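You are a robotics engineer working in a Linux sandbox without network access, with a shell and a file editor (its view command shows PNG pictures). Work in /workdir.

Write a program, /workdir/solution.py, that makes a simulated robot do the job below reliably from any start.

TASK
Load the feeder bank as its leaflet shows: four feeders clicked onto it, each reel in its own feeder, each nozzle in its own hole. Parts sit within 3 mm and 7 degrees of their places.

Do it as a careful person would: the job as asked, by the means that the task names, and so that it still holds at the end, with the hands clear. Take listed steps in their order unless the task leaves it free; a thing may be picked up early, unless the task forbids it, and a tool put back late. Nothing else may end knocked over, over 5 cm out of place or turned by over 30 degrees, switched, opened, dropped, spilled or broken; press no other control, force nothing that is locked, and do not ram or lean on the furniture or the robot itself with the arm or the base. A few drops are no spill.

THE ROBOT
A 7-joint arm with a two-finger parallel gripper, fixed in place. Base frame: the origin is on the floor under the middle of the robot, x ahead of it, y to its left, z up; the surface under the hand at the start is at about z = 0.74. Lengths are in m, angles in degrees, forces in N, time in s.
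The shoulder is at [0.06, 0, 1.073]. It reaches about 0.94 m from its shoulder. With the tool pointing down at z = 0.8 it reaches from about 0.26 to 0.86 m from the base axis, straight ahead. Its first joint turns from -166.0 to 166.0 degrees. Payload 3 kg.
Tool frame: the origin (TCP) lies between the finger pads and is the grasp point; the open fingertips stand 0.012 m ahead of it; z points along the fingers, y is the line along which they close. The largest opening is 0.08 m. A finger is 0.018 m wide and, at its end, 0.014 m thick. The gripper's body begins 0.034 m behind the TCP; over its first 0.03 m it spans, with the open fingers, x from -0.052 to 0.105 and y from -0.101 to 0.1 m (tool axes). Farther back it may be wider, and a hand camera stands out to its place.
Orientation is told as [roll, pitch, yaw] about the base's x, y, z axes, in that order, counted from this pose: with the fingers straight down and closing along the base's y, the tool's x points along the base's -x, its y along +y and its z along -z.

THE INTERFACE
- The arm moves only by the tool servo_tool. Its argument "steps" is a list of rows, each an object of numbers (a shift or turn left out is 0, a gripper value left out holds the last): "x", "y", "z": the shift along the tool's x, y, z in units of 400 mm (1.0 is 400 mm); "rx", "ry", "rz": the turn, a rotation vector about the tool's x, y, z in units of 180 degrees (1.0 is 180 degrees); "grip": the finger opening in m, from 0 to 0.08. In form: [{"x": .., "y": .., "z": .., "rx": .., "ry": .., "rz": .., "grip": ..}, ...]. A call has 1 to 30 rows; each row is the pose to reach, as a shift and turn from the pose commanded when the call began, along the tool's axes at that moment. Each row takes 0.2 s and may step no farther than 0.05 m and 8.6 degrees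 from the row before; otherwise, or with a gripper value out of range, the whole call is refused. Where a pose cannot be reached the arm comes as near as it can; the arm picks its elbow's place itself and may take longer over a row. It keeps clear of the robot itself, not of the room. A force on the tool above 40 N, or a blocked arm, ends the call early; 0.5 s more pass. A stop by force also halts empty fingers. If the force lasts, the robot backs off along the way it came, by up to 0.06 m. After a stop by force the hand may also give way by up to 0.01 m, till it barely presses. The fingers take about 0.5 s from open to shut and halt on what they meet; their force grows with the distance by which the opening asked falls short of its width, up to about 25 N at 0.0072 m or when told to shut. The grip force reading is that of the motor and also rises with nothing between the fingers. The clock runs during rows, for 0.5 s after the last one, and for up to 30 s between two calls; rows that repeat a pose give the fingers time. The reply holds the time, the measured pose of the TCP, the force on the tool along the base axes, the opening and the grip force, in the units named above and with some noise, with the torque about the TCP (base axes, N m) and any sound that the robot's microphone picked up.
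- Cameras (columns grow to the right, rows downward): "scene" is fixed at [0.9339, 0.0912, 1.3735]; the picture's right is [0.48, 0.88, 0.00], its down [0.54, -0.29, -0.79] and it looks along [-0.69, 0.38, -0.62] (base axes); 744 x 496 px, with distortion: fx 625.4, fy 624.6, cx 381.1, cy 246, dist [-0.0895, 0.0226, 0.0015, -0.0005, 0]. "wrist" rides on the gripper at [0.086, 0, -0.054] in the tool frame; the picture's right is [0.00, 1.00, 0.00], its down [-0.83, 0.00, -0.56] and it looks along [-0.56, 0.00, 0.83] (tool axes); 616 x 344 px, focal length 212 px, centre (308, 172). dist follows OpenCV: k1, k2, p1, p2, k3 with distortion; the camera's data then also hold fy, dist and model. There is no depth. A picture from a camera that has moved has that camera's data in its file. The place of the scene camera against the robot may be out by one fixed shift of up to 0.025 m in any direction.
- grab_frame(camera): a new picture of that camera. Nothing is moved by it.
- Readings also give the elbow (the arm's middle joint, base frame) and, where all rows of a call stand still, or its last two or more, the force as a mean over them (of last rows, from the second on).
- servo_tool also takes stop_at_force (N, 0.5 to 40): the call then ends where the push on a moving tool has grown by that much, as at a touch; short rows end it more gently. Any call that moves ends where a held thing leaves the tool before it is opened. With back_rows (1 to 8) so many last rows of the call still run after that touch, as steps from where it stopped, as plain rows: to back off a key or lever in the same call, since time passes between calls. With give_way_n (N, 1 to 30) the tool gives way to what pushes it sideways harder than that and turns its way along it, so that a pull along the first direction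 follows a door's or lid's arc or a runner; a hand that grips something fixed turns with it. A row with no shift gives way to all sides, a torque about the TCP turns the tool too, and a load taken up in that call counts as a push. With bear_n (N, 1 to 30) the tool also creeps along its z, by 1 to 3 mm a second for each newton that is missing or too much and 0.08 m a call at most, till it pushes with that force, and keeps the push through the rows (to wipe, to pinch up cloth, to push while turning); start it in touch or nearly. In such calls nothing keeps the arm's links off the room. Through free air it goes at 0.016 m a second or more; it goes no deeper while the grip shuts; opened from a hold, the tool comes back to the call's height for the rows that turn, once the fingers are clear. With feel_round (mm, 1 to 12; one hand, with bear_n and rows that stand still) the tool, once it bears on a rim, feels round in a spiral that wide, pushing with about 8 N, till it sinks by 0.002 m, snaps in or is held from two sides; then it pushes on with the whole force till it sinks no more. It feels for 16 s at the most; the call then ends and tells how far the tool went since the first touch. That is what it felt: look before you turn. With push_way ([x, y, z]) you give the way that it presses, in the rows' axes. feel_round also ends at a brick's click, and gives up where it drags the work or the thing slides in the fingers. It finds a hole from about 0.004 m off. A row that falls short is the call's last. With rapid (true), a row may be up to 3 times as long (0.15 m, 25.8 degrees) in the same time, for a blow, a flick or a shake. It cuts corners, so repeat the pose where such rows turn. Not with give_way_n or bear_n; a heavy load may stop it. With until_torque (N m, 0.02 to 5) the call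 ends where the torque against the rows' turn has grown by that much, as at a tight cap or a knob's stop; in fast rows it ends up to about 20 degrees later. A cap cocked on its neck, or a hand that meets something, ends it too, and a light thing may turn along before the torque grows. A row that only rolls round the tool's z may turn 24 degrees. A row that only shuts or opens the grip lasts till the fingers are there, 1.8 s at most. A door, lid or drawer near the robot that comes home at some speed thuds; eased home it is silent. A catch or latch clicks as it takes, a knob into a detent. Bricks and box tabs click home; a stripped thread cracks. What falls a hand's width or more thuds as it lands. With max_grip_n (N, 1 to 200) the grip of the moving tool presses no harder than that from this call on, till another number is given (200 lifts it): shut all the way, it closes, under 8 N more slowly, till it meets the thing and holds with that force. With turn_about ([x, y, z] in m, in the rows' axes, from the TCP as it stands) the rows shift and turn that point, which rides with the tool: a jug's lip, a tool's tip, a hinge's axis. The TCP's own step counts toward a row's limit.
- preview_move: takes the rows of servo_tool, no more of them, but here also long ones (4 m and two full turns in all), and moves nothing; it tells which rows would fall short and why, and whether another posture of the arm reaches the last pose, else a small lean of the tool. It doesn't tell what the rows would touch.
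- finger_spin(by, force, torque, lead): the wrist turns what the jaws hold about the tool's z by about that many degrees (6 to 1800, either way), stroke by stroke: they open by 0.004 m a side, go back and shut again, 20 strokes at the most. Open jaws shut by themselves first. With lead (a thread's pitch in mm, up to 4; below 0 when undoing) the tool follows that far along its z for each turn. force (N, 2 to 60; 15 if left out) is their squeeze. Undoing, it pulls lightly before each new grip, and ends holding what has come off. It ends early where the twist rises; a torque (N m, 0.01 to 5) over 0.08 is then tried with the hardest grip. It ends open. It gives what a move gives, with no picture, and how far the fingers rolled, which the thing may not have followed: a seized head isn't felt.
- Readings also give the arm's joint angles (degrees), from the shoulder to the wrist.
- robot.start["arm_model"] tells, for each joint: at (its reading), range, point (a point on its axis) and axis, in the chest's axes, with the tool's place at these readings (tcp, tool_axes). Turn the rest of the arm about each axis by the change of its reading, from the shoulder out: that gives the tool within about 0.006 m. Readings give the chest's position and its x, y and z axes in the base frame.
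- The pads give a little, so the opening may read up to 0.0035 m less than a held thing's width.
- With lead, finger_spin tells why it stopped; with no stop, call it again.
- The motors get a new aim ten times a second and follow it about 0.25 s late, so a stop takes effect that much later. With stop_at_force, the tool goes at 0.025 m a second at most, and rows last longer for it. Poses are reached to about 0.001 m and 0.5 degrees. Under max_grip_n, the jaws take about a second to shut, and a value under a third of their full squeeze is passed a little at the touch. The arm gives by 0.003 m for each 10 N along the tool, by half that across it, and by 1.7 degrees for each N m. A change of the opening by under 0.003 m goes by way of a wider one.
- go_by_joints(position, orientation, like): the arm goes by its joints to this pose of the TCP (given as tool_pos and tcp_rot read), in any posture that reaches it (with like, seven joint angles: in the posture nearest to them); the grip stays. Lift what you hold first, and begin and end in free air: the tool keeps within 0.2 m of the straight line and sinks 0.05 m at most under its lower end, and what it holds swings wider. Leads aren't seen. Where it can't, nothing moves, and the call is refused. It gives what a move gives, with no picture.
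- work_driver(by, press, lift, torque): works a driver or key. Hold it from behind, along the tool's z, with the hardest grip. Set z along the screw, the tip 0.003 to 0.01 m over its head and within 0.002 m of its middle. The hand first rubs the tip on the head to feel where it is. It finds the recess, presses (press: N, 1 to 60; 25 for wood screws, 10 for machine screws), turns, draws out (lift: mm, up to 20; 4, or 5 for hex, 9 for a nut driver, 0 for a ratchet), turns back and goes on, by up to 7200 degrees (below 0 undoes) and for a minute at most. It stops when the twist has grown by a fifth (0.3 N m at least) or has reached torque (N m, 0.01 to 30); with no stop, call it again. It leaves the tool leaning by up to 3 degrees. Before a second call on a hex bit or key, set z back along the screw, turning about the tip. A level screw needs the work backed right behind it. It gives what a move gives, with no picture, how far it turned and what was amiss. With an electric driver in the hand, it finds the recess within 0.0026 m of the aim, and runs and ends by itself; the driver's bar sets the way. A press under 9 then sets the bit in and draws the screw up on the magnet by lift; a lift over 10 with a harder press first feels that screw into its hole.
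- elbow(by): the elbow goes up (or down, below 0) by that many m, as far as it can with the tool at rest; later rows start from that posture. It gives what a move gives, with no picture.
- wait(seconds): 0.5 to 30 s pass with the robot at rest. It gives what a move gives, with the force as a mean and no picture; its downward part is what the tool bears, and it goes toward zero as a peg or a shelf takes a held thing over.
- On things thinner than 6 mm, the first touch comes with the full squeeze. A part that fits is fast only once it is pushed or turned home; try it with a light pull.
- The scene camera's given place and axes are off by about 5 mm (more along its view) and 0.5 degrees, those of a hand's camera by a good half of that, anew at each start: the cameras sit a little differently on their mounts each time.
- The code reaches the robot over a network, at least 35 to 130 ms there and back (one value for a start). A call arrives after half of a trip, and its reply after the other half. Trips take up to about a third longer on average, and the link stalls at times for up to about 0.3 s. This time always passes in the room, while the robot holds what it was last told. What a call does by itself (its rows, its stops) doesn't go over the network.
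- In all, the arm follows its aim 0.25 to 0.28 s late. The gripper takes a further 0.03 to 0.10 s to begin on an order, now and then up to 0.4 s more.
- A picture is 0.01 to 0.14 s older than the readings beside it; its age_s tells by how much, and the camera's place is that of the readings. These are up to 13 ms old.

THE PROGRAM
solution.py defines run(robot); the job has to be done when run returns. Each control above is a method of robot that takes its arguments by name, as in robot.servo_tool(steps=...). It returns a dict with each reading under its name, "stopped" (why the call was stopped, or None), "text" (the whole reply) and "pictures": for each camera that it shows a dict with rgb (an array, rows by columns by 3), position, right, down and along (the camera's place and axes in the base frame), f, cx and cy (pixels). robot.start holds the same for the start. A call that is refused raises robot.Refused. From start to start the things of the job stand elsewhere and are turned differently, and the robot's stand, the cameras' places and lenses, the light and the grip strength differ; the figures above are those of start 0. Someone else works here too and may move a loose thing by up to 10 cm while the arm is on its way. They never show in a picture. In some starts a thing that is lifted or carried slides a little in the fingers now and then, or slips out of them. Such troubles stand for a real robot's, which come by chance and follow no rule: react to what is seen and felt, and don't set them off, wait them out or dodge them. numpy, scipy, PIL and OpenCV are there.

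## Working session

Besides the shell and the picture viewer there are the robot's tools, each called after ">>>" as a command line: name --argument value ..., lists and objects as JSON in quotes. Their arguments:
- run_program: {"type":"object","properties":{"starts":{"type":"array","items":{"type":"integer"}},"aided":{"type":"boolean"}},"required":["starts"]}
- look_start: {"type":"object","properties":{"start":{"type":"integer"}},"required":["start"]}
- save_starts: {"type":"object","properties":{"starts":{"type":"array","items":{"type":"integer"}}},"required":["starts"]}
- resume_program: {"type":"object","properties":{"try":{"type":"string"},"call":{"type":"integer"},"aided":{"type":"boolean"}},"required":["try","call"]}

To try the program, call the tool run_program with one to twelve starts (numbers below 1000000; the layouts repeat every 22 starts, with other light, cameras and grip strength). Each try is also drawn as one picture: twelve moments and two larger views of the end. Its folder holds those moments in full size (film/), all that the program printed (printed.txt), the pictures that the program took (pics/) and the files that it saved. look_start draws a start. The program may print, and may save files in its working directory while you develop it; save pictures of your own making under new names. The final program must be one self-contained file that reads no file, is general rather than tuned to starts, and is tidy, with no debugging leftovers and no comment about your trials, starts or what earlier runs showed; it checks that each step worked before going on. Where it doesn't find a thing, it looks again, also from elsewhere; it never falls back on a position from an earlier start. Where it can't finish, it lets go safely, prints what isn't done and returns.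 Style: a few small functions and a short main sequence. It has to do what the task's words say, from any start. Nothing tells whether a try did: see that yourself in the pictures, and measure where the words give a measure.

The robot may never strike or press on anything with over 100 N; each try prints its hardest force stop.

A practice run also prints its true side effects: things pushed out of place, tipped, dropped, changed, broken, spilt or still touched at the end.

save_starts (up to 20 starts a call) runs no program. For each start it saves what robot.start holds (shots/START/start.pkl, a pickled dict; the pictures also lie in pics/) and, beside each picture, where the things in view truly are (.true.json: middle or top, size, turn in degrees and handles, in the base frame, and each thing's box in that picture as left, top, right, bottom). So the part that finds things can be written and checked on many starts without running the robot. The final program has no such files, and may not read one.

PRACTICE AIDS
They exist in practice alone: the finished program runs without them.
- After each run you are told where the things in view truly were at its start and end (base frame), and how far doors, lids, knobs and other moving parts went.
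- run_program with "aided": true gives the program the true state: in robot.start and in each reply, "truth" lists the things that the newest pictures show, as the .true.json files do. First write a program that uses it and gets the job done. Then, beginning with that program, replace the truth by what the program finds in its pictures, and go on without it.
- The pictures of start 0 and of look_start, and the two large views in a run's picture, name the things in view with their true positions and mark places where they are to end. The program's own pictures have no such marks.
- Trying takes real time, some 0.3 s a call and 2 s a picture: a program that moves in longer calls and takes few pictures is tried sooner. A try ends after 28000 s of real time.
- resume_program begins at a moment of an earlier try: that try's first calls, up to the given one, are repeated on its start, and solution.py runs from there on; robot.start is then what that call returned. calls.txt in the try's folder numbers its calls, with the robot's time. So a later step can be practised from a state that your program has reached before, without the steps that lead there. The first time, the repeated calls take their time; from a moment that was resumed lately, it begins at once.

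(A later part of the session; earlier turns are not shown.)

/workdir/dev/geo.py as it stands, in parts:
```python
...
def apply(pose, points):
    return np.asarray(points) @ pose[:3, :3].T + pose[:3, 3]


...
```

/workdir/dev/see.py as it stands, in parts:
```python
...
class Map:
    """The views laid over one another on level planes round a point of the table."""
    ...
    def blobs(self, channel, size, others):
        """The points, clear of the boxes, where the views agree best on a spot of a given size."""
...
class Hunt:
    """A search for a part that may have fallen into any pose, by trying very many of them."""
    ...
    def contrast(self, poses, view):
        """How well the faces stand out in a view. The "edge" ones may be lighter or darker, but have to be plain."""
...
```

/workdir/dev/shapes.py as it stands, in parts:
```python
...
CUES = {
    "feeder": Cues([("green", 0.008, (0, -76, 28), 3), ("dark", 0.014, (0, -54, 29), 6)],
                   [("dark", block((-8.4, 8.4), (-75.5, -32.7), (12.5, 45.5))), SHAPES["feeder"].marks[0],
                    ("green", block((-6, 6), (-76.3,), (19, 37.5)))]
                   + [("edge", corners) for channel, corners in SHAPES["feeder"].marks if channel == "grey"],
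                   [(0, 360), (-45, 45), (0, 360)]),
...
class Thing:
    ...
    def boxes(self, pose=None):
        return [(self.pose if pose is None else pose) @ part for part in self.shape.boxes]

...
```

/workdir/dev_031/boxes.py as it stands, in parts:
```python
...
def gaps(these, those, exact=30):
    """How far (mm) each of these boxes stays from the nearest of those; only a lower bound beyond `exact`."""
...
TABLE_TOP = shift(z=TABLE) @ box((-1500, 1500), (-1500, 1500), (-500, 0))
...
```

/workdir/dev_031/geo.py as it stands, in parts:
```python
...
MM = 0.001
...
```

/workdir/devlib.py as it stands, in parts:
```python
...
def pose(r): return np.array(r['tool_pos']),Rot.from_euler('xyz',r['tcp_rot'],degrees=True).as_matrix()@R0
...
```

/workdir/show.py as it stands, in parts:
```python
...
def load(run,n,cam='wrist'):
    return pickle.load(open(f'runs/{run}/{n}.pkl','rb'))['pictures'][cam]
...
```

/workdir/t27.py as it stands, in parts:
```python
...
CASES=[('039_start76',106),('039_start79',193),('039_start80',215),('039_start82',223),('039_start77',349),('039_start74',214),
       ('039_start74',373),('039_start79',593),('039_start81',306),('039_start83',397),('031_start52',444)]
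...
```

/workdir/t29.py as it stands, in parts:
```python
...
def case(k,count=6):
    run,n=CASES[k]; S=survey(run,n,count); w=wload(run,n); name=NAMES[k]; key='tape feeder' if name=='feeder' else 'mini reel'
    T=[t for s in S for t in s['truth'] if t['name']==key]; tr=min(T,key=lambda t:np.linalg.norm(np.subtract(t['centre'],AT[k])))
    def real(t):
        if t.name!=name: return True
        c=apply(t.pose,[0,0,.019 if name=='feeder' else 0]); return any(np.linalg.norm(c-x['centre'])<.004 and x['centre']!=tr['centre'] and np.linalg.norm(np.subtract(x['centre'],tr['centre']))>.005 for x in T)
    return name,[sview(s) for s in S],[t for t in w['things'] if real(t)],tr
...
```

```bash
cd /workdir && cat dev/job.py dev/arm.py dev/boxes.py dev/kin.py
```

```text
def enter(arm, hand, way):
    """Creeps along a way in to a pose, and tries a little to either side where it meets something."""
    for side in (0, 1, -1, 2, -2):
        aim = hand @ shift(y=side * MM)
        arm.jump(shift(*-way) @ aim)
        if arm.creep(aim):
            return
        arm.creep(shift(*-way) @ aim, 0.04)
    raise Trouble("the way in is blocked")


def pick(scene, thing, grasp):
    arm = scene.arm
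    opening = grasp.width + 2 * play(thing.pose @ grasp.pose, grasp.width, scene.bulk(thing))
    arm.grip(opening)
    arm.travel(thing.pose @ grasp.pose @ shift(z=-BACK), scene.bulk())
    thing.pose = scene.confirm(thing, scene.snap())
    hand = thing.pose @ grasp.pose
    enter(arm, hand, hand[:3, 2] * 0.03)
    arm.grip(0)
    if not 0.85 * grasp.width < arm.opening < grasp.width + 3 * MM:
        arm.grip(opening)
        raise Trouble(f"the fingers have not closed on the {thing.name}")
    arm.held, arm.grasp, arm.origin = thing, grasp, thing.pose
    arm.slide([0, 0, 0.03])


def regard(scene, view):
    """Corrects the grasp if the view shows that the held thing has shifted in the fingers."""
    arm, seen = scene.arm, Thing(scene.arm.held.name, scene.arm.held.pose)
    if seen.kind != "reel":
        fit(seen, [view], [], (6, 0.5, 6, 0.3, 8, 0.3), 10, frame=arm.pose)
        if seen.support > 0.55 and not alike(seen.pose, arm.held.pose, 0.0025, 2):
            arm.grasp = dataclasses.replace(arm.grasp, pose=inv(seen.pose) @ arm.pose)


def bring(scene, goal):
    """Carries the held thing over a goal, checks the grasp, and gives the view from there."""
    arm = scene.arm
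    arm.travel(shift(z=HOVER) @ goal @ arm.grasp.pose, scene.bulk(arm.held))
    view = scene.snap()
    regard(scene, view)
    arm.jump(shift(z=HOVER) @ goal @ arm.grasp.pose)
    return view


def lower(arm, goal):
    """Lowers the held thing until it rests at the goal."""
    enter(arm, shift(z=0.012) @ goal @ arm.grasp.pose, np.array([0, 0, 0.012 - HOVER]))
    arm.bear(3, 0.022)


def insert(arm, goal):
    """Brings the held thing's pins or tip home in their holes, and feels for the holes where it misses them."""
    hand, clicks = goal @ arm.grasp.pose, arm.clicks
    force, slack = (8, 0.0035) if arm.held.kind == "feeder" else (3, 0.0065)

    def home():
        return arm.clicks > clicks or (arm.pose - hand)[2, 3] < slack

    for offset in (0, 4, -4):
        aim = shift(*np.cross(hand[:3, 1], [0, 0, offset * MM])) @ hand
        arm.creep(shift(z=0.02) @ aim, 0.015)
        if arm.creep(shift(z=0.004) @ aim, 0.004):
            arm.bear(force, 0.014)
        if not home():
            arm.feel()
            arm.bear(force, 0.014)
        if home():
            return
        arm.slide([0, 0, 0.012])
    raise Trouble(f"the {arm.held.name} does not go in")


def release(scene, load):
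    """Opens the fingers while they still push down a little, and backs off."""
    arm, thing = scene.arm, scene.arm.held
    arm.ease(load)
    arm.grip(0, 5)
    arm.held = None
    arm.grip(arm.grasp.width + 2 * max(play(arm.pose, arm.grasp.width, scene.bulk(thing)), 1.6 * MM))
    arm.creep(arm.pose @ shift(z=-0.024), 0.008)
    arm.creep(arm.pose @ shift(z=0.024 - BACK), 0.04)


def put_down(scene, goal):
    thing = scene.arm.held
    bring(scene, goal)
    lower(scene.arm, goal)
    release(scene, 1)
    thing.pose = shift(*(thing.pose - goal)[:2, 3]) @ goal
    thing.pose = scene.confirm(thing, scene.snap())


def set_aside(scene, move):
    pick(scene, move.thing, move.grasp)
    put_down(scene, move.goal)


def prop_up(scene, move):
    """Lets an edge turn a fallen nozzle in the lightly shut fingers, far enough for the hand to stand it up."""
    arm, thing = scene.arm, move.thing
    pick(scene, thing, move.grasp)
    bring(scene, move.goal)
    arm.creep(shift(z=0.02) @ move.goal @ arm.grasp.pose, 0.015)
    arm.grip(0, 4)
    arm.creep(move.goal @ arm.grasp.pose, 0.004)
    arm.grip(0)
    arm.grasp = PROPPED
    arm.creep(shift(z=0.04) @ arm.pose @ shift(-0.01), 0.02)
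    move = plan(scene, thing, stopovers(scene, thing, np.eye(4), []), grasps=[PROPPED])
    if not move:
        raise Trouble(f"there is no room to stand the {thing.name} up")
    put_down(scene, move.goal)


def mount(scene, move):
    arm, thing = scene.arm, move.thing
    pick(scene, thing, move.grasp)
    scene.confirm(scene.bank, bring(scene, move.goal), 0.003)
    (lower if thing.kind == "reel" else insert)(arm, move.goal)
    release(scene, 5 if thing.kind == "feeder" else 1)
    thing.pose = move.goal
    scene.confirm(thing, scene.snap(), 0.004)


def attempt(action, scene, move):
    """Carries out a move; a grasp that leads to trouble is less likely to be chosen again."""
    move.grasp.cost += 0.6
    action(scene, move)
    move.grasp.cost -= 0.6


def seated(scene):
    """The parts that sit in their places, by the number of the place."""
    return {index: thing for index, (name, place) in enumerate(PLACES) for thing in scene.named(name)
            if np.linalg.norm((scene.bank.pose @ place - thing.pose)[:3, 3]) < 0.005}


def advance(scene, parts, place):
    """Mounts one of the parts, or else stands one up or moves it to free ground; tells whether any could be moved."""
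    direct = [move for thing in parts if (move := plan(scene, thing, seats(scene, thing, place)))]
    if direct:
        attempt(mount, scene, min(direct, key=lambda move: move.cost))
        return True
    for thing in parts:
        if thing.kind == "nozzle" and thing.pose[2, 2] < 0.5 and (move := plan(scene, thing, ledges(scene), grasps=[FALLEN])):
            attempt(prop_up, scene, move)
            return True
        if move := detour(scene, thing, place):
            attempt(set_aside, scene, move)
            return True
    return False


def fill(scene, index):
    """Fills one place, with a fallen part rather than a standing one."""
    name, place = PLACES[index]
    for _ in range(4):
        loose = [thing for thing in scene.named(name) if thing not in seated(scene).values()]
        if not (advance(scene, [thing for thing in loose if thing.pose[2, 2] < 0.9], place)
                or advance(scene, [thing for thing in loose if thing.pose[2, 2] >= 0.9], place)):
            break
        if index in seated(scene):
            return
    raise Trouble(f"no {name} can be taken to its place")


def secure(scene):
    """Once all feeders are on the bank, presses on one after the other until all have been heard to click in."""
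    arm, feeders = scene.arm, [thing for thing in seated(scene).values() if thing.kind == "feeder"]
    for force, feeder in itertools.product((6, 12), feeders):
        if arm.clicks < len(feeders) == STOCK["feeder"] and (move := plan(scene, feeder, [(0, feeder.pose)], grasps=PRESSES)):
            hand = feeder.pose @ move.grasp.pose
            arm.grip(0)
            arm.travel(hand @ shift(z=-0.03), scene.bulk())
            arm.creep(hand, 0.01)
            arm.bear(force, 0.015)
            arm.creep(hand @ shift(z=-0.04), 0.02)
    if arm.clicks < len(feeders) == STOCK["feeder"]:
        print("A feeder was pressed home but not heard to click.")
        arm.clicks = len(feeders)


def free_nozzles(scene):
    """Moves aside any nozzle that the loaded bank would make hard to get at."""
    later = copy.copy(scene)
    later.things = [thing for thing in scene.things if thing.kind not in ("feeder", "reel")]
    later.things += [Thing(name, scene.bank.pose @ place) for name, place in PLACES if "nozzle" not in name]
    for name, place in PLACES:
        for thing in scene.named(name) if "nozzle" in name else []:
            now = thing not in seated(scene).values() and plan(scene, thing, [(0, thing.pose)])
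            if now and not plan(later, thing, [(0, thing.pose)], now.cost + 3) and (move := detour(scene, thing, place)):
                attempt(set_aside, scene, move)


def let_go(scene):
    """Puts back what is in the hand and backs away."""
    arm = scene.arm
    with contextlib.suppress(Trouble, arm.robot.Refused):
        if arm.held:
            arm.slide([0, 0, 0.02])
            bring(scene, arm.origin)
            lower(arm, arm.origin)
    with contextlib.suppress(Trouble, arm.robot.Refused):
        if arm.held:
            arm.slide([0, 0, -0.06], 0.002, stop_at_force=3)
            release(scene, 1)
    arm.held = None
    with contextlib.suppress(Trouble, arm.robot.Refused):
        arm.slide([0, 0, 0.05])
        arm.travel(overhead(0.55, heading(arm.pose[:3, 3])), scene.bulk() or [UNSEEN])


def run(robot):
    scene, troubles = Scene(Arm(robot)), Counter()
    while troubles.total() < 12 and max(troubles.values(), default=0) < 3:
        try:
            scene.survey()
            secure(scene)
            if len(seated(scene)) == len(PLACES):
                break
            free_nozzles(scene)
            for index in range(len(PLACES)):
                if index not in seated(scene):
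                    fill(scene, index)
                    secure(scene)
            troubles["a part does not stay in place"] += 1
        except (Trouble, robot.Refused) as trouble:
            print(f"Looking again: {trouble}.")
            troubles[str(trouble), len(seated(scene))] += 1
            let_go(scene)
    undone = [name for index, (name, _) in enumerate(PLACES) if index not in seated(scene)]
    print("Not in place: " + ", ".join(undone) + "." if undone else "The bank is loaded.")


class Trouble(Exception):
    """A step did not work out."""


class Arm:
    """Moves the tool, and keeps track of what it holds and of how many feeders it has heard click in and not out."""

    GIVE = np.array([0.15, 0.15, 0.3]) * MM

    def __init__(self, robot):
        self.robot, self.chain, self.clicks = robot, Chain(robot.start), 0
        self.held = self.grasp = self.origin = None
        self.note(robot.start)

    def note(self, reply):
        self.pose = shift(*reply["tool_pos"])
        self.pose[:3, :3] = Rotation.from_euler("xyz", reply["tcp_rot"], degrees=True).as_matrix()
        self.pose = self.pose @ DOWN
        self.opening, self.force = reply["gripper_width"], np.array(reply["force"])
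        self.joints, self.stopped = np.array(reply["joint angles"]), reply["stopped"]
        heard = " ".join(re.findall("heard.*", reply["text"]))
        self.clicks += heard.count("snap") - heard.count("pop")
        if self.held:
            self.held.pose = self.pose @ inv(self.grasp.pose)
            if self.opening < 0.85 * self.grasp.width or "left the tool" in (self.stopped or ""):
                lost, self.held = self.held, None
                raise Trouble(f"the {lost.name} is not between the fingers")

    def bulk(self):
        """The boxes that ride with the tool, in its frame."""
        return HAND + fingers(self.opening) + (self.held.boxes(inv(self.grasp.pose)) if self.held else [])

    def jump(self, goal, joints=None):
        """Goes to a pose by the joints, which lands more exactly than a straight line does."""
        joints = self.chain.solve(goal, self.joints) if joints is None else joints
        if joints is None:
            raise Trouble("a pose is out of reach")
        with warnings.catch_warnings(action="ignore"):
            angles = Rotation.from_matrix((goal @ DOWN)[:3, :3]).as_euler("xyz", degrees=True)
        self.note(self.robot.go_by_joints(position=goal[:3, 3].tolist(), orientation=angles.tolist(),
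                                          like=joints.tolist()))
        if self.stopped:
            raise Trouble("the arm was stopped on its way")

    def creep(self, goal, step=0.005):
        """Goes straight to a pose in short exact steps, and tells whether nothing was in the way."""
        way = (goal - self.pose)[:3, 3]
        for left in np.linspace(1, 0, int(np.linalg.norm(way) / step + 0.9) + 1)[1:]:
            self.jump(shift(*-way * left) @ goal)
            if np.linalg.norm(self.force) > 6:
                return False
        return True

    def slide(self, way, step=0.005, **options):
        """Shifts the tool smoothly along a way given in the base's axes, and tells whether it ran to its end."""
        count = min(29, int(np.linalg.norm(way) / step)) + 1
        row = np.array(way) @ self.pose[:3, :3] / 0.4 / count
        self.note(self.robot.servo_tool(steps=[dict(zip("xyz", (row * k).tolist())) for k in range(1, count + 1)],
                                        **options))
        return not self.stopped

    def bear(self, force, depth):
        """Sinks slowly, by a given depth at most, until it pushes with a force."""
        self.slide([0, 0, -depth], 0.001, stop_at_force=force)

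    def feel(self):
        """Feels round on a rim for the hole, and sinks into it."""
        self.note(self.robot.servo_tool(steps=[{}] * 10, bear_n=10, feel_round=4, push_way=(-self.pose[2, :3]).tolist()))

    def ease(self, load):
        """Takes all strain off the arm but a downward load (N)."""
        axes = self.pose[:3, :3]
        self.slide(axes @ (self.GIVE * ((self.force - [0, 0, load]) @ axes)))

    def grip(self, opening, force=60):
        self.note(self.robot.servo_tool(steps=[{"grip": float(min(opening, 0.08))}] * 2, max_grip_n=force))

    def raised(self, pose, height, near):
        """The pose lifted to a height, drawn in as far as the reach demands, and its joint angles."""
        for inward in np.arange(0, 0.15, 0.02):
            lifted = shift(*-inward * pose[:2, 3], max(height - pose[2, 3], 0)) @ pose
            joints = self.chain.solve(lifted, near)
            if joints is not None:
                return lifted, joints
        raise Trouble("the hand cannot be raised")

    def clears(self, start, end, obstacles):
        """Whether the swing between two postures keeps well clear of the obstacles."""
        riding = self.bulk()
        for joints in np.linspace(start, end, int(np.abs(end - start).max() / 2) + 2):
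            pose = self.chain.forward(joints)[0]
            if gaps([pose @ part for part in riding] + [self.chain.forearm(joints)], obstacles).min() < 25:
                return False
        return True

    def travel(self, goal, obstacles):
        """Goes up as far as the obstacles demand, across, and down to a pose in free air."""
        posture = self.chain.solve(goal)
        for height in np.arange(0.84, 1.25, 0.03):
            (top, start), (over, end) = self.raised(self.pose, height, self.joints), self.raised(goal, height, posture)
            if self.clears(start, end, obstacles + [TABLE_TOP]):
                self.creep(top, 0.06)
                for joints in np.linspace(start, end, int(np.abs(end - start).max() / 45) + 2)[1:]:
                    self.jump(self.chain.forward(joints)[0], joints)
                if self.creep(goal, 0.04):
                    return
                break
        raise Trouble("the way is blocked")


def box(x, y, z):
    """A box between the given limits (mm), as a pose whose axes are as long as its half sides."""
    limits = np.array([x, y, z], float) * MM
    return shift(*limits.mean(1)) @ np.diag([*np.ptp(limits, axis=1) / 2, 1])


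def gaps(these, those, exact=30):
    """How far (mm) each of these boxes stays from the nearest of those; only a lower bound beyond `exact`."""
    a, b = np.array(these)[:, None, :3], np.array(those)[None, :, :3]
    apart = (np.abs(a[..., 3] - b[..., 3]) - np.abs(a[..., :3]).sum(-1) - np.abs(b[..., :3]).sum(-1)).max(-1)
    i, j = np.nonzero(apart < exact * MM)
    a, b = a[i, 0].swapaxes(1, 2), b[0, j].swapaxes(1, 2)
    sides = np.concatenate([a[:, :3], b[:, :3]], 1)
    axes = np.concatenate([sides, np.cross(a[:, :3, None], b[:, None, :3]).reshape(-1, 9, 3)], 1)
    axes /= np.linalg.norm(axes, axis=2, keepdims=True) + 1e-15
    spans = np.abs(axes @ sides.swapaxes(1, 2)).sum(2)
    apart[i, j] = np.where(spans > 1e-4, np.abs(axes @ (b - a)[:, 3, :, None])[..., 0] - spans, -1).max(1)
    return apart.min(1) / MM


TABLE_TOP = shift(z=TABLE) @ box((-1500, 1500), (-1500, 1500), (-500, 0))
HAND = [box((-24, 24), (-101, 101), (-65, -34)), box((-32, 32), (-105, 105), (-150, -65)),
        box((-52, -24), (-19, 19), (-80, -34)), box((66, 106), (-17, 17), (-80, -35)),
        box((24, 80), (-8, 8), (-105, -58)), box((-55, 55), (-60, 60), (-200, -100)),
        box((-70, 70), (-70, 70), (-290, -170))]


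def fingers(opening):
    half = opening / MM / 2
    return [box((-9, 9), (side * half, side * (half + thick)), length)
            for side in (-1, 1) for thick, length in ((14, (-8, 13)), (19, (-18, -8)), (27, (-34, -18)))]


class Chain:
    """The arm's kinematics, from the model that the robot gives."""

    def __init__(self, start):
        model = start["arm_model"]
        chest = shift(*start["chest position"])
        chest[:3, :3] = np.transpose(start["chest axes"])
        self.zero = np.array(model["at"])
        self.low, self.high = np.transpose(model["range"]) + [[3], [-3]]
        self.points = np.c_[apply(chest, model["point"]), np.ones(7)]
        self.axes = np.array(model["axis"]) @ chest[:3, :3].T
        self.axes /= np.linalg.norm(self.axes, axis=1, keepdims=True)
        self.twists = np.zeros((7, 4, 4))
        self.twists[:, :3, :3] = np.cross(np.eye(3), self.axes[:, None])
        self.twists[:, :3, 3] = np.cross(self.points[:, :3], self.axes)
        self.tool = chest @ shift(*model["tcp"])
        self.tool[:3, :3] = Rotation.from_matrix(chest[:3, :3] @ np.transpose(model["tool_axes"])).as_matrix()

    def forward(self, joints):
        """The tool's pose, and a point on each joint's axis and that axis."""
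        angles = np.radians(joints - self.zero)[:, None, None]
        steps = np.eye(4) + np.sin(angles) * self.twists + (1 - np.cos(angles)) * self.twists @ self.twists
        links = np.array(list(itertools.accumulate(steps, np.matmul)))[:, :3]
        return (np.r_[links[-1], [[0, 0, 0, 1]]] @ self.tool, (links @ self.points[..., None])[..., 0],
                (links[..., :3] @ self.axes[..., None])[..., 0])

    def solve(self, goal, near=None):
        """Joint angles for a tool pose, elbow up or close to `near`; None if out of reach."""
        bearing = heading(goal[:3, 3] - self.points[0, :3])
        roll = bearing - heading(goal[:3, 1]) + 90
        middle = (self.low[6] + self.high[6]) / 2
        joints = np.array([bearing, 20, 0, 115, 0, 50, (roll - middle + 180) % 360 - 180 + middle] if near is None else near)
        for _ in range(40):
            joints = np.clip(joints, self.low, self.high)
            pose, points, axes = self.forward(joints)
            error = np.r_[(goal - pose)[:3, 3] / MM, 3 * rotvec(goal @ inv(pose))]
            if np.abs(error).max() < 0.05:
                return joints
            ease = np.array([.3, 1, .2, 1, .4, 1, 1]) * np.clip(self.slack(joints) / 15, 0.1, 1)
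            slope = np.r_[np.radians(np.cross(axes, pose[:3, 3] - points)).T / MM, 3 * axes.T] * ease
            step = ease * (slope.T @ np.linalg.solve(slope @ slope.T + 0.01 * np.eye(6), error))
            joints = joints + step / max(1, np.abs(step).max() / 25)
        return None

    def slack(self, joints):
        return np.minimum(joints - self.low, self.high - joints)

    def forearm(self, joints):
        elbow, wrist = self.forward(joints)[1][[3, 5]]
        frame = shift(*elbow)
        frame[:3, :3] = np.linalg.svd([wrist - elbow])[2].T
        length = (wrist - elbow) @ frame[:3, 0] / MM
        return frame @ box((0, length + 60 * np.sign(length)), (-70, 70), (-70, 70))

    def strain(self, joints):
        """Grows as the joints near their limits and the elbow straightens."""
        tight = np.maximum(1 - self.slack(joints) / 15, 0).sum()
        return tight + 2 * tight ** 2 + max(0, 55 - joints[3]) / 10 + abs(joints[2]) / 90
```

```bash
cd /workdir && cat t36.py; echo ------; cat t37.py; echo -----; cat t29.py; echo ----; cat dat.py; echo ---; cat dev/trace.py; cat dev/d2.py
```

```text
from t29 import *
from scipy import ndimage
TR=pickle.load(open('v/TR.pkl','rb'))
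def anchors(m,things,channel,size,count):
    s=size/m.CELL; vol=np.array([m.window(channel,0,0,l) for l in range(40)]); vol=ndimage.gaussian_filter(vol,(0,s/2,s/2))-ndimage.gaussian_filter(vol,(0,s*1.2,s*1.2))
    pk=np.argwhere((vol==ndimage.maximum_filter(vol,3))&m.reachable); pk=pk[np.argsort(-vol[tuple(pk.T)])[:200]]
    pts=m.corner+pk[:,[1,2,0]]*m.CELL
    ok=gaps([shift(*p)@box((-1,1),(-1,1),(-1,1)) for p in pts],[b for t in things for b in t.boxes()]+[TABLE_TOP])>3
    return pts[ok][:count]
def probes(marks,boxes,wide,count=48):
    eyes=Rotation.random(200,0).apply([0,0,.35]); P=[];C=[]
    for eye in eyes:
        pairs,names=[],[]
        for channel,corners in marks:
            points,inward=outline(corners,eye,(7 if channel!='edge' else 16)*MM)
            room=((corners.mean(0)-points)*inward).sum(1,keepdims=True); depth=np.minimum(room,wide)
            seen=~hidden(points+depth*inward*.5,eye,boxes)&(depth[:,0]>1.5*MM)
            pairs+=list(np.stack([points+depth*inward,points-wide*inward,points+np.minimum(room,3*wide)*inward],1)[seen]); names+=[channel]*seen.sum()
        if len(names)<2: pairs,names=[np.zeros((3,3))],[marks[0][0]]
        ch=np.linspace(0,len(names)-1,count).astype(int); P.append(np.array(pairs)[ch]); C.append(np.array(names)[ch])
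    return eyes,np.array(P,'f4'),np.array(C)
def score(poses,views,pr,lam=LAM if 'LAM' in globals() else 1):
    eyes,P,C=pr; total=np.zeros(len(poses)); chans=list(np.unique(C)); idx=np.searchsorted(chans,C); free=C=='edge'
    for v in views:
        local=(inv(v.pose)@poses).astype('f4'); k=(-np.einsum('nij,ni->nj',local[:,:3,:3],local[:,:3,3])@eyes.T).argmax(1)
        p=P[k].reshape(len(k),-1,3)@local[:,:3,:3].swapaxes(1,2)+local[:,None,:3,3]
        uv=(v.focal*p[...,:2]/p[...,2:]+v.centre).astype('f4'); uv[...,1]=np.clip(uv[...,1],-1,340)+344*np.repeat(idx[k],3,1)
        im=np.vstack([v.images['light' if c=='edge' else c] for c in chans]); val=cv2.remap(im,uv,None,cv2.INTER_LINEAR,borderValue=np.nan)
        d=val[:,::3]-val[:,1::3]; d=np.where(free[k],np.abs(d),d); total+=np.nansum(np.clip(d,-.7,.7)-OPT['lam']*free[k]*np.minimum(np.abs(val[:,::3]-val[:,2::3]),.7),1)
    return total/len(views)/C.shape[1]
OPT={'lam':1}
PR={}
def poses(R,p):
    T=np.tile(np.eye(4),(len(R),1,1)); T[:,:3,:3]=R.as_matrix(); T[:,:3,3]=p; return T
def search(name,views,things,seed,m,truth=None):
    shape=SHAPES[name]; rng=np.random.default_rng(seed); solid=[t.boxes()[0] for t in things]+[TABLE_TOP]; out=[]
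    def rate(P,wide):
        if (name,wide) not in PR: PR[name,wide]=probes(FACES,shape.boxes,wide*MM)
        s=np.full(len(P),-1.); ok=np.nonzero(gaps(P@shape.boxes[0],solid,0)>-wide-2)[0]
        if len(ok): s[ok]=score(P[ok],views,PR[name,wide])
        return s
    for ch,size,at,cnt in (('green',.008,(0,-.076,.028),2),('dark',.014,(0,-.054,.029),6)):
      for a in anchors(m,things,ch,size,cnt):
        A=shift(*-np.array(at)); n=16000
        T=poses(Rotation.random(n,rng),a+rng.normal(0,size/4,(n,3))); T=T[np.abs(T[:,2,1])<.75]; s=rate(T@A,5); chains=T[np.argsort(-s)]
        for keep,tries,lo,hi,wide in [(100,40,3,8,5),(40,60,2,8,4),(15,100,1,6,4),(6,150,1,4,3)]:
            chains=chains[:keep]; n=len(chains)*tries; sc=np.exp(rng.uniform(np.log(lo),np.log(hi),(n,1))); sc[::tries]=0
            T=np.repeat(chains,tries,0)@poses(Rotation.from_rotvec(sc*rng.normal(size=(n,3))*(1,2,1),degrees=True),sc*MM/2*rng.normal(size=(n,3)))
            s=rate(T@A,wide).reshape(-1,tries)
            best=T.reshape(-1,tries,4,4)[range(len(chains)),s.argmax(1)]; s=s.max(1); order=np.argsort(-s); chains=best[order]; s=s[order]
        out+=[(x,c@A,ch) for x,c in zip(s[:3],chains)]
    return sorted(out,key=lambda e:-e[0])
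if __name__=='__main__':
    OPT['lam']=float(sys.argv[2])
    for k in map(int,sys.argv[3:]):
        name,views,things,tr=case(k,int(sys.argv[1])); c=np.add(tr['centre'][:2],(.04,-.03)); m=Map(views,c,.2)
        t0=time.time(); out=search(name,views,things,0,m); res=[]
        for x,P,ch in out[:12]:
            t=Thing(name,P); fit(t,views,[b for x in things for b in x.boxes()],FREE,5); res.append(f"{'*' if alike(t.pose,TR[k],.006,8) else ''}{ch[0]}{x:.2f}/{t.support:.2f}")
        print(k,f'{time.time()-t0:.0f}s true {score(TR[k][None],views,PR[name,3])[0]:.2f}',*res,flush=True)
------
from t29 import case,report,CASES
from dat import *
TR=pickle.load(open('v/TR.pkl','rb'))
for k in map(int,sys.argv[2:]):
    name,views,things,tr=case(k,int(sys.argv[1])); bank=[t for t in things if t.name=='bank'][0]; m=Map(views,bank.pose[:2,3],.46); t0=time.time()
    bulk=[b for t in things for b in t.boxes()]; h=Hunt(name,views,[t.boxes()[0] for t in things]+[TABLE_TOP]); res=[]
    for ch,size,place,count in CUES[name].blobs:
        for p in m.blobs(ch,size,bulk+[TABLE_TOP])[:count]:
            x,P=h.around(p,size,place); t=Thing(name,P); fit(t,views,bulk,FREE,5); ok=np.linalg.norm(apply(t.pose,[0,0,.019*(name=='feeder')])-tr['centre'])<.004 and (k not in TR or alike(t.pose,TR[k],.008,10))
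            res.append(f"{'*' if ok else ''}{ch[0]}{x:.2f}/{t.support:.2f}")
    print(k,f'{time.time()-t0:.0f}s',*res,flush=True)
-----
from t27 import *
NAMES=['feeder']*6+['white reel','blue reel','white reel','blue reel','red reel']
AT[10]=(.705,-.067,.763); CASES[9]=('039_start83',423)
def case(k,count=6):
    run,n=CASES[k]; S=survey(run,n,count); w=wload(run,n); name=NAMES[k]; key='tape feeder' if name=='feeder' else 'mini reel'
    T=[t for s in S for t in s['truth'] if t['name']==key]; tr=min(T,key=lambda t:np.linalg.norm(np.subtract(t['centre'],AT[k])))
    def real(t):
        if t.name!=name: return True
        c=apply(t.pose,[0,0,.019 if name=='feeder' else 0]); return any(np.linalg.norm(c-x['centre'])<.004 and x['centre']!=tr['centre'] and np.linalg.norm(np.subtract(x['centre'],tr['centre']))>.005 for x in T)
    return name,[sview(s) for s in S],[t for t in w['things'] if real(t)],tr
def report(t,tr):
    c=apply(t.pose,[0,0,.019 if t.name=='feeder' else 0]); tilt=np.degrees(np.arccos(t.pose[2,2])) if t.name=='feeder' else np.degrees(np.arcsin(abs(t.pose[2,0])))
    return f"err{np.round((c-tr['centre'])*1000,1)} tilt {tilt:.0f}/{tr['tilt']}"
FACES=[("dark",block((-8.4,8.4),(-75.5,-32.7),(12.5,45.5))),("light",block((-4.5,4.5),(-71.2,-41),(46,))),("green",block((-6,6),(-76.3,),(19,37.5)))]+[("edge",block((s*9,),(-74.5,76),(0,44.5))) for s in SIDES]
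def probes(marks,boxes,wide):
    eyes=Rotation.random(150,0).apply([0,0,.35]); P=[];C=[]
    for eye in eyes:
        pairs,names=[],[]
        for channel,corners in marks:
            points,inward=outline(corners,eye,(8 if channel!='edge' else 16)*MM)
            depth=np.minimum(((corners.mean(0)-points)*inward).sum(1,keepdims=True),wide)
            seen=~hidden(points+depth*inward*.5,eye,boxes)&(depth[:,0]>1.2*MM)
            pairs+=list(np.stack([points+depth*inward,points-wide*inward],1)[seen]); names+=[channel]*seen.sum()
        if len(names)<2: pairs,names=[np.zeros((2,3))],[marks[0][0]]
        ch=np.linspace(0,len(names)-1,40).astype(int); P.append(np.array(pairs)[ch]); C.append(np.array(names)[ch])
    return eyes,np.array(P,'f4'),np.array(C)
def score(poses,views,pr):
    eyes,P,C=pr; total=np.zeros(len(poses)); chans=list(np.unique(C)); idx=np.searchsorted(chans,C); free=C=='edge'
    for v in views:
        local=(inv(v.pose)@poses).astype('f4'); k=(-np.einsum('nij,ni->nj',local[:,:3,:3],local[:,:3,3])@eyes.T).argmax(1)
        p=P[k].reshape(len(k),-1,3)@local[:,:3,:3].swapaxes(1,2)+local[:,None,:3,3]
        uv=(v.focal*p[...,:2]/p[...,2:]+v.centre).astype('f4'); uv[...,1]=np.clip(uv[...,1],-1,340)+344*np.repeat(idx[k],2,1)
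        im=np.vstack([v.images['light' if c=='edge' else c] for c in chans]); val=cv2.remap(im,uv,None,cv2.INTER_LINEAR,borderValue=np.nan)
        d=val[:,::2]-val[:,1::2]; d=np.where(free[k],np.abs(d)-.25,d); total+=np.nansum(np.clip(d,-.35,.7),1)
    return total/len(views)/40
def anchors(views,things,channel,size,count):
    bank=[t for t in things if t.name=='bank'][0]; m=Map(views,bank.pose[:2,3],.46); lev=np.arange(1,40,2)
    vol=np.array([cv2.GaussianBlur(p,(0,0),size/2/m.CELL)-cv2.GaussianBlur(p,(0,0),size*1.5/m.CELL) for p in (m.window(channel,0,0,l) for l in lev)])
    from scipy import ndimage
    pk=np.argwhere((vol==ndimage.maximum_filter(vol,(1,5,5)))&m.reachable); pk=pk[np.argsort(-vol[tuple(pk.T)])[:2000]]
    pts=m.corner+np.c_[pk[:,1:],lev[pk[:,0]]]*m.CELL
    ok=gaps([shift(*p)@box((-1,1),(-1,1),(-1,1)) for p in pts],[b for t in things for b in t.boxes()]+[TABLE_TOP])>2
    return pts[ok][:count]
def search(name,views,things,verbose=None):
    shape=SHAPES[name]; rng=np.random.default_rng(0); solid=[t.boxes()[0] for t in things]+[TABLE_TOP]; bulk=[b for t in things for b in t.boxes()]+[TABLE_TOP]
    ch,size,at,mk=('dark',.014,shift(0,.054,-.029),FACES) if name=='feeder' else (name.split()[0],.035,np.eye(4),shape.marks)
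    A=anchors(views,things,ch,size,120); chains=np.array([shift(*p) for p in A])
    if verbose is not None: d=np.linalg.norm(A-verbose,axis=1); print('  anchor rank',np.nonzero(d<(.07 if name=='feeder' else .02))[0][:8])
    for keep,tries,mm,deg,wide in ((120,250,4,180,7),(60,100,5,20,7),(30,150,4,10,5),(15,200,3,5,3.5),(8,200,1.5,2.5,3)):
        pr=probes(mk,shape.boxes,wide*MM); step=np.tile(np.eye(4),(len(chains),tries,1,1))
        step[:,1:,:3,:3]=Rotation.from_rotvec(rng.normal(0,deg,(len(chains)*(tries-1),3)),degrees=True).as_matrix().reshape(len(chains),-1,3,3); step[:,1:,:3,3]=rng.normal(0,mm*MM,(len(chains),tries-1,3))
        T=(chains[:,None]@step).reshape(-1,4,4); g=gaps(T@at@shape.boxes[0],solid,12); s=np.full(len(T),-1.); ok=(g>-2*wide)
        s[ok]=score(T[ok]@at,views,pr)-np.maximum(-g[ok]-2,0)*.01
        s=s.reshape(len(chains),-1); best=T.reshape(len(chains),-1,4,4)[range(len(chains)),s.argmax(1)]; order=np.argsort(-s.max(1))[:keep]; chains=best[order]; sc=s.max(1)[order]
    return chains@at,sc
if __name__=='__main__':
    ims=[]
    for k in map(int,sys.argv[2:]):
        name,views,things,tr=case(k,int(sys.argv[1])); t0=time.time(); poses,sc=search(name,views,things,tr['centre']); print(k,name,len(views),f'{time.time()-t0:.0f}s')
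        for P,s in list(zip(poses,sc))[:8:2]:
            t=Thing(name,P); a=report(t,tr); fit(t,views,[b for x in things for b in x.boxes()],FREE,5); print(f'   {s:.3f}',a,f'| fit {t.support:.2f}',report(t,tr))
----
import pickle,glob,time,sys,numpy as np
for f in 'geo boxes kin arm shapes see scene plan job'.split(): exec(compile(open(f'/workdir/dev/{f}.py').read(),f,'exec'))
np.set_printoptions(precision=2,suppress=True,linewidth=200)
def runs(pat='008_*'): return sorted(glob.glob('/workdir/runs/'+pat),key=lambda r:int(r.split('start')[-1]))
def data(r): return pickle.load(open(r+'/data.pkl','rb'))
def TP(t,top=False): return shift(t['centre'][0],t['centre'][1],t['foot_top_z'][1] if top else t['centre'][2])@turn(z=t['yaw'])
def named(d,n): return [t for t in d['truth'] if t['name']==n]
def tool_of(r):
    T=shift(*r['tool_pos']); T[:3,:3]=Rotation.from_euler('xyz',r['tcp_rot'],degrees=True).as_matrix(); return T@DOWN
def mount0(start):
    p=start['pictures']['wrist']; C=shift(*p['position']); C[:3,:3]=np.transpose([p[a] for a in('right','down','along')]); return inv(tool_of(start))@C
def views(d):
    mat=mat_colour(d['views'][1][1]['rgb']); V={}
    for n,p,r in d['views']:
        V[n]=View(p,tool_of(r),r['gripper_width'],mount0(d['start']),mat); V[n].rgb=p['rgb']
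    return V
def draw(view,things,s=2,others=(),reach=1.5):
    im=cv2.resize((255*(view.rgb[...,::-1]/255.)**.8).astype('u1'),None,fx=s,fy=s,interpolation=cv2.INTER_CUBIC)
    im[cv2.resize(np.isnan(view.images['light']).astype('u1'),None,fx=s,fy=s,interpolation=0)>0]//=2
    for t in things:
        r=edges(t,view,[b for o in list(things)+list(others) if o is not t for b in o.boxes()],reach*MM)
        for p,row in zip(view.project(r[:,:3]),r):
            ok=abs(row[6])<max(row[8],MM) and row[7]>.4
            cv2.circle(im,tuple((((p+.5)*s-.5)*16).astype(int).tolist()),14,(255,0,255) if ok else (0,255,255),-1,cv2.LINE_AA,4)
    return im
def show(ims,out,cols=2):
    ims=list(ims)
    while len(ims)%cols: ims.append(ims[0]*0)
    cv2.imwrite(out,np.vstack([np.hstack(ims[k:k+cols]) for k in range(0,len(ims),cols)]))
def calib(d,V):
    S=[v for n,v in V.items() if n[:2] in('s0','s1') or n[0]=='c']
    t=Thing('bank',TP(named(d,'feeder bank')[0],1))
    fit(t,S,[],FLAT,10,(5,5,8,.5,.5,.5)); fit(t,S,[],FLAT,3,(5,5,8,.5,.5,.5))
    M=inv(S[0].hand)@S[0].pose
    for v in V.values(): v.pose=v.hand@M
    return t
def truths(d):
    out=[]
    R=named(d,'mini reel'); R=sorted(R,key=lambda t:(inv(TP(R[0]))@TP(t))[0,3])
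    for t,n in zip(R,('white','yellow','blue','red')): out.append((n+' reel',TP(t)))
    for t in named(d,'placer nozzle'): out.append(('nozzle',TP(t)@shift(z=-.016)))
    for t in named(d,'tape feeder'): out.append(('feeder',TP(t)@shift(y=.001,z=-.019) if t['tilt']<20 else TP(t)))
    for n in('feeder stand','reel stand'): out+=[(n,TP(t,1)) for t in named(d,n)]
    for t in d['truth']:
        if 'leaflet' in t['name']: out.append(('leaflet',shift(*t['centre'][:2],.74)@turn(z=t['yaw'])@shift(y=-.0965)))
    return out
def err(T,t):
    c=[P for n,P in T if n in t.name and (n!='feeder' or t.name=='feeder')]
    if not c: return np.zeros(4)+999
    P=min(c,key=lambda P:np.linalg.norm((P-t.pose)[:3,3])); E=inv(P)@t.pose
    return np.r_[E[:3,3]*1000,(heading(E[:3,1])-90+90)%180-90]
def world(d,V):
    S=[v for n,v in V.items() if n[:2] in('s0','s1') or n[0]=='c']; bank=calib(d,V); T=truths(d); things=[bank]
    for n,P in T:
        if n=='nozzle':
            c=[Thing(k+' nozzle',P) for k in('green','orange')]; things.append(max(c,key=lambda t:fit(t,S,[])))
        elif n=='feeder' and P[2,2]>.9 and abs(P[2,3]-.753)>.0004 and P[2,3]<.7526:
            c=[Thing(n,shift(*P[:2,3],.74)@turn(z=heading(P[:3,0])+y+e)@SHAPES[n].rests[k]@shift(z=-.019)) for y in(0,180) for k,e in((1,-7),(2,7),(1,7),(2,-7))]
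            things.append(max(c,key=lambda t:fit(t,S,[],(20,20,2,5,5,15))))
        else: things.append(Thing(n,P))
    return things
def rest_of(things,t): return [b for x in things if x is not t for b in x.boxes()]
def snaps(run):
    S=pickle.load(open(f'/workdir/runs/{run}/snaps.pkl','rb'))
    return {s['n']:s for s in S}
def sview(s,mount=None):
    rgb=cv2.imdecode(s['jpg'],1); v=View(dict(s['pic'],rgb=rgb),s['hand'],s['opening'],s['mount'] if mount is None else mount,s['mat']); v.rgb=rgb
    return v
def sthings(s): return [Thing(*t) for t in s['things']]
def wload(run,n): 
    w=pickle.load(open(f'/workdir/runs/{run}/world{n:04d}.pkl','rb')); w['things']=[Thing(*t) for t in w['things']]; return w
---


# ---- development tracing (not part of the final program)
import pickle, time, traceback, functools
_log = open("log.txt", "w"); _st = {"t": 0, "n": 0, "truth": [], "snaps": []}
def _L(*a): print(f"{_st['n']:4d} {_st['t']:6.1f}", *a, file=_log, flush=True)
def _v(x, d=1): return "[" + " ".join(f"{v:.{d}f}" for v in np.ravel(x)) + "]"
def _p(P): return _v(P[:3, 3] * 1000) + f" yaw{heading(P[:3, 1]) - 90:.1f} up{_v(P[2, :3], 2)}"
def _true(thing):
    key = {"feeder": "tape feeder", "reel": "mini reel", "nozzle": "placer nozzle", "bank": "feeder bank"}.get(thing.kind, thing.name)
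    c = apply(thing.pose, {"feeder": [0, 0, .019], "nozzle": [0, 0, .016], "bank": [0, 0, -.011]}.get(thing.kind, [0, 0, 0]))
    ts = [t for t in _st["truth"] if t["name"] == key]
    if not ts: return ""
    t = min(ts, key=lambda t: np.linalg.norm(t["centre"] - c))
    return f"TRUE{_v((t['centre'] - c) @ thing.pose[:3, :3] * 1000)} yaw{t['yaw']} tilt{t['tilt']}"
class _Spy:
    def __init__(s, r): s.r, s.start, s.Refused = r, r.start, r.Refused
    def __getattr__(s, name):
        def call(**k):
            if name == "go_by_joints" and "drop" in _st:
                _span = 1.0 if np.hypot(*(k["position"] - _st["arm"].pose[:3, 3])[:2]) < 0.04 else 2.0; _st["drop"] -= _span
            if name == "go_by_joints" and _st.get("drop", 1) < 0:
                arm, share = _st["arm"], min(0.9, 1 + _st.pop("drop") / _span); joints = arm.joints + share * (np.array(k["like"]) - arm.joints); P = arm.chain.forward(joints)[0]
                s.r.go_by_joints(position=P[:3, 3].tolist(), orientation=Rotation.from_matrix((P @ DOWN)[:3, :3]).as_euler("xyz", degrees=True).tolist(), like=joints.tolist())
                way = (np.array(k["position"]) - P[:3, 3]) @ P[:3, :3]; way *= min(1, 0.08 / (1e-6 + np.linalg.norm(way))) / 0.4
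                g = s.r.servo_tool(steps=[dict(zip("xyz", (way * j / 4).tolist()), grip=min(0.08, arm.opening + 0.012)) for j in range(1, 5)])
                _L("INJECTED DROP", arm.held.name, _v(np.array(g["tool_pos"]) * 1000, 0), re.findall("heard.*", g["text"]))
                s.r.wait(seconds=0.5); _st["n"] += 5
                s.r.servo_tool(steps=[{"grip": 0}]); return s.r.wait(seconds=0.5)
            _st["n"] += 1
            try: g = getattr(s.r, name)(**k)
            except s.Refused as e: _L("REFUSED", name, str(e)[:200]); raise
            _st["t"] = g.get("t", _st["t"])
            if name == "grab_frame":
                _st["truth"] = g.get("truth", []); _st["pic"] = g["pictures"]["wrist"]; return g
            heard = re.findall("heard.*", g["text"]); F = np.linalg.norm(g["force"])
            off = np.abs(np.subtract(k["like"], g["joint angles"])).max() if "like" in k else 0
            if heard or g["stopped"] or F > 4.5 or "bear_n" in k or off > 12:
                _L("   .", name[:5], _v(np.array(g["tool_pos"]) * 1000), "F", _v(g["force"]), "w", g["gripper_width"], heard, re.sub("stopped in row (.*): the force on the tool changed by as much.*", r"touch\1", g["stopped"] or "")[:80], f"posture off {off:.0f}" if off > 12 else "")
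            return g
        return call
def _wrap(owner, name, before=None, after=None):
    f = owner[name] if isinstance(owner, dict) else getattr(owner, name)
    def g(*a, **k):
        if before: before(*a, **k)
        try: r = f(*a, **k)
        except Trouble as e:
            if not hasattr(e, "told"): e.told = 1; _L("TROUBLE", name, e, [x.name for x in traceback.extract_tb(e.__traceback__) if x.name != "g"])
            raise
        if after: after(r, *a, **k)
        return r
    owner.__setitem__(name, g) if isinstance(owner, dict) else setattr(owner, name, g)
def _move(tag):
    def f(scene, m):
        g = m.grasp.pose; H = m.thing.pose @ g; G = m.goal @ g
        _L(tag, m.thing.name, f"cost {m.cost:.1f} w{m.grasp.width * 1000:.0f} g{_v(g[:3, 3] * 1000, 0)} lean {np.degrees(np.arccos(min(1, -H[2, 2]))):.0f}/{np.degrees(np.arccos(min(1, -G[2, 2]))):.0f} to", _v(m.goal[:3, 3] * 1000, 0), f"cpu{time.process_time():.0f}")
    return f
_fit0 = fit
def fit(thing, views, *a, **k):
    P = thing.pose; r = _fit0(thing, views, *a, **k)
    if len(views) == 1:
        E = inv(P) @ thing.pose; _L("   fit", thing.name, "hand" if "frame" in k else "", f"{r:.2f}/{thing.in_view}", _v(E[:3, 3] * 1000), _v(rotvec(E)), _true(thing))
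    return r
def _snapped(view, scene):
    _st["snaps"].append(dict(n=_st["n"], pic={k: v for k, v in _st["pic"].items() if k != "rgb"}, jpg=cv2.imencode(".png", _st["pic"]["rgb"])[1], hand=scene.arm.pose, opening=scene.arm.opening,
        things=[(t.name, t.pose) for t in scene.things], truth=_st["truth"], mat=scene.mat, mount=scene.mount))
def _surveyed(r, scene):
    _L("SURVEY", len(scene.views), "views; missing", scene.missing(), f"cpu{time.process_time():.0f}", *[f"{t.name[:3]}{t.kind[0]}:{t.support:.2f}" for t in scene.things])
    odd = {str(t["centre"]): t for s in _st["snaps"][-6:] for t in s["truth"] if t["name"] in ("mini reel", "tape feeder", "placer nozzle") and t["tilt"] > 4}
    for t in odd.values(): _L("   odd", t["name"], t["centre"], t["yaw"], t["tilt"], t["foot_top_z"])
    pickle.dump(dict(things=[(t.name, t.pose) for t in scene.things], mat=scene.map.window("mat", 0, 0, 0).copy(), corner=scene.map.corner,
        start={**scene.arm.robot.start, "pictures": {"wrist": {k: v for k, v in scene.arm.robot.start["pictures"]["wrist"].items() if k != "rgb"}}}), open(f"world{_st['n']:04d}.pkl", "wb"))
_wrap(globals(), "mount", _move("MOUNT")); _wrap(globals(), "set_aside", _move("ASIDE")); _wrap(globals(), "prop_up", _move("PROP")); _wrap(globals(), "fill"); _wrap(globals(), "free_nozzles")
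_wrap(globals(), "secure", lambda s: s.arm.clicks != 4 and len(seated(s)) >= 4 and _L("SECURE clicks", s.arm.clicks, "done", len(seated(s))))
_wrap(globals(), "let_go", lambda s: _L("LET GO", s.arm.held and s.arm.held.name))
_wrap(Scene, "snap", None, _snapped); _wrap(Scene, "survey", None, _surveyed)
_wrap(Scene, "calibrate", None, lambda r, s: _L("mount", _v(s.mount[:3, 3] * 1000), _v(rotvec(s.mount), 2), "bank", _p(s.bank.pose), f"{s.bank.support:.2f}"))
_run = run
_picks = Counter(); _rng = np.random.default_rng(0)
def _picked(r, scene, thing, grasp):
    _picks[thing.kind] += 1; _st["arm"] = scene.arm
    if (thing.kind, _picks[thing.kind]) in _st["drops"]: _st["drop"] = _st["drops"][thing.kind, _picks[thing.kind]]
_wrap(globals(), "pick", None, _picked); _wrap(globals(), "release", lambda *a: _st.pop("drop", 0))
def _resumed(scene, arm):
    scene.things = [Thing(n, np.array(P)) for n, P in STATE["things"]]; scene.bank = scene.named("bank")[0]
    scene.mount, scene.mat, scene.calibrated = np.array(STATE["mount"]), np.array(STATE["mat"]), True
    arm.clicks = sum(t.kind == "feeder" for t in seated(scene).values())
def run(robot):
    global _rng
    spy = _Spy(robot); _rng = np.random.default_rng(int(sum(robot.start["pictures"]["wrist"]["rgb"][::50, ::50].sum((0, 1)))) if robot.start.get("pictures") else 0)
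    _st["drops"] = drops(_rng) if "drops" in globals() else {}
    if "STATE" in globals():
        spy.start = {**STATE["start"], **robot.start, "pictures": STATE["start"]["pictures"]}; _wrap(Scene, "__init__", None, lambda r, s, a: _resumed(s, a))
    try: (experiment if "experiment" in globals() else _run)(spy)
    finally: _L("END", f"cpu{time.process_time():.0f}"); pickle.dump(_st["snaps"], open("snaps.pkl", "wb"))
def drops(rng): return {('feeder', int(rng.integers(1, 5))): rng.uniform(0.3, 4), ('reel', int(rng.integers(1, 5))): rng.uniform(0.3, 4), ('nozzle', 1): rng.uniform(0.3, 4)}
```

```bash
cd /workdir && cat > t38.py <<'EOF'
from t29 import case,report,CASES
from dat import *
TR=pickle.load(open('v/TR.pkl','rb'))
for k in map(int,sys.argv[2:]):
    name,views,things,tr=case(k,int(sys.argv[1])); bank=[t for t in things if t.name=='bank'][0]; m=Map(views,bank.pose[:2,3],.46); t0=time.time()
    bulk=[b for t in things for b in t.boxes()]; h=Hunt(name,views,[t.boxes()[0] for t in things]+[TABLE_TOP]); res=[]
    if k in TR: print(k,'true score',np.round([h.contrast(TR[k][None],v)[0] for v in views],2),gaps([TR[k]@h.shape.boxes[0]],h.cores,0))
    for ch,size,place,count in CUES[name].blobs:
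        B=m.blobs(ch,size,bulk+[TABLE_TOP]); tp=apply(TR[k],np.array(place)*MM) if k in TR else np.array(tr['centre'])
        d=np.linalg.norm(B-tp,axis=1)*1000; print('  ',ch,len(B),np.round(d[:10]),'first near',np.nonzero(d<15)[0][:3])
EOF
python3 t38.py 6 0 1 2 3 4 5 9; cat t27.py | head -30
```

```text
0 true score [0.   0.32 0.23 0.33 0.36 0.22] [3.53]
   green 267 [320. 334. 588. 582. 326. 576. 593. 599. 608. 614.] first near [55]
   dark 263 [447. 615. 393. 386. 380. 401. 408. 414. 368. 423.] first near []
1 true score [0.   0.24 0.34 0.32 0.12 0.13] [-2.99]
   green 240 [651. 634. 660. 628. 645. 640. 620. 242. 703. 698.] first near []
   dark 251 [478. 476. 591. 596. 601. 607. 638. 631. 612. 644.] first near [63 64 67]
2 true score [0.27 0.27 0.34 0.13 0.51 0.19] [-2.91]
   green 259 [535. 539.   2. 488. 482. 494. 459. 453. 476. 465.] first near [2]
   dark 259 [385. 584. 578. 384. 383. 375. 449. 379. 422. 441.] first near []
3 true score [0.37 0.26 0.27 0.47 0.41 0.14] [-0.15]
   green 218 [521. 513. 527. 494. 499. 507. 486. 437. 439. 430.] first near [14]
   dark 250 [630. 624. 503. 497. 489. 511. 517. 371. 476. 617.] first near []
4 true score [ 0.34  0.3   0.48  0.34  0.25 -0.12] [-2.84]
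   green 212 [557. 552. 564. 545. 533. 522. 540. 529. 493. 477.] first near []
   dark 248 [686. 674. 669. 666. 660. 679. 481. 488. 494. 501.] first near []
5 true score [0.   0.42 0.31 0.31 0.32 0.12] [12.27]
   green 215 [307. 312. 303. 317. 345. 299. 322. 349. 292. 352.] first near [87 88]
   dark 267 [414. 416. 416. 392. 416. 386. 440. 401. 432. 410.] first near [205]
   blue 243 [ 36.  70.  58.  46.  61.  51. 235. 552. 557. 567.] first near []
from dat import *
CASES=[('039_start76',106),('039_start79',193),('039_start80',215),('039_start82',223),('039_start77',349),('039_start74',214),
       ('039_start74',373),('039_start79',593),('039_start81',306),('039_start83',397),('031_start52',444)]
def survey(run,n,count=18):
    S=snaps(run); log=[l.split() for l in open(f'runs/{run}/log.txt') if 'SURVEY' in l]; k=[int(l[3]) for l in log if int(l[0])==n][0]
    return [s for m,s in S.items() if m<=n][-k:][:count]
AT={0:(.161,.561,.815),1:(.146,.486,.78),2:(.367,.481,.825),3:(.371,.486,.766),4:(.406,.486,.809),5:(.47,.201,.762),6:(.72,-.029,.764),7:(.483,.515,.763),8:(.29,.555,.805),9:(.609,.6,.812),10:(.75,-.1,.763)}
def crop(v,c,r=70,out=260):
    p=v.project(np.array([c]))[0]; im=cv2.getRectSubPix(v.rgb,(2*r,2*r),tuple(p.tolist()))
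    return cv2.resize((255*(im[...,::-1]/255.)**.7).astype('u1'),(out,out),interpolation=cv2.INTER_CUBIC)
if __name__=='__main__':
    ims=[]
    for k in map(int,sys.argv[1:]):
        S=survey(*CASES[k],6); ims+=[crop(sview(s),AT[k],60,230) for s in S]+[np.zeros((230,230,3),'u1')]*(6-len(S))
    show(ims,'v/a.png',6)
```

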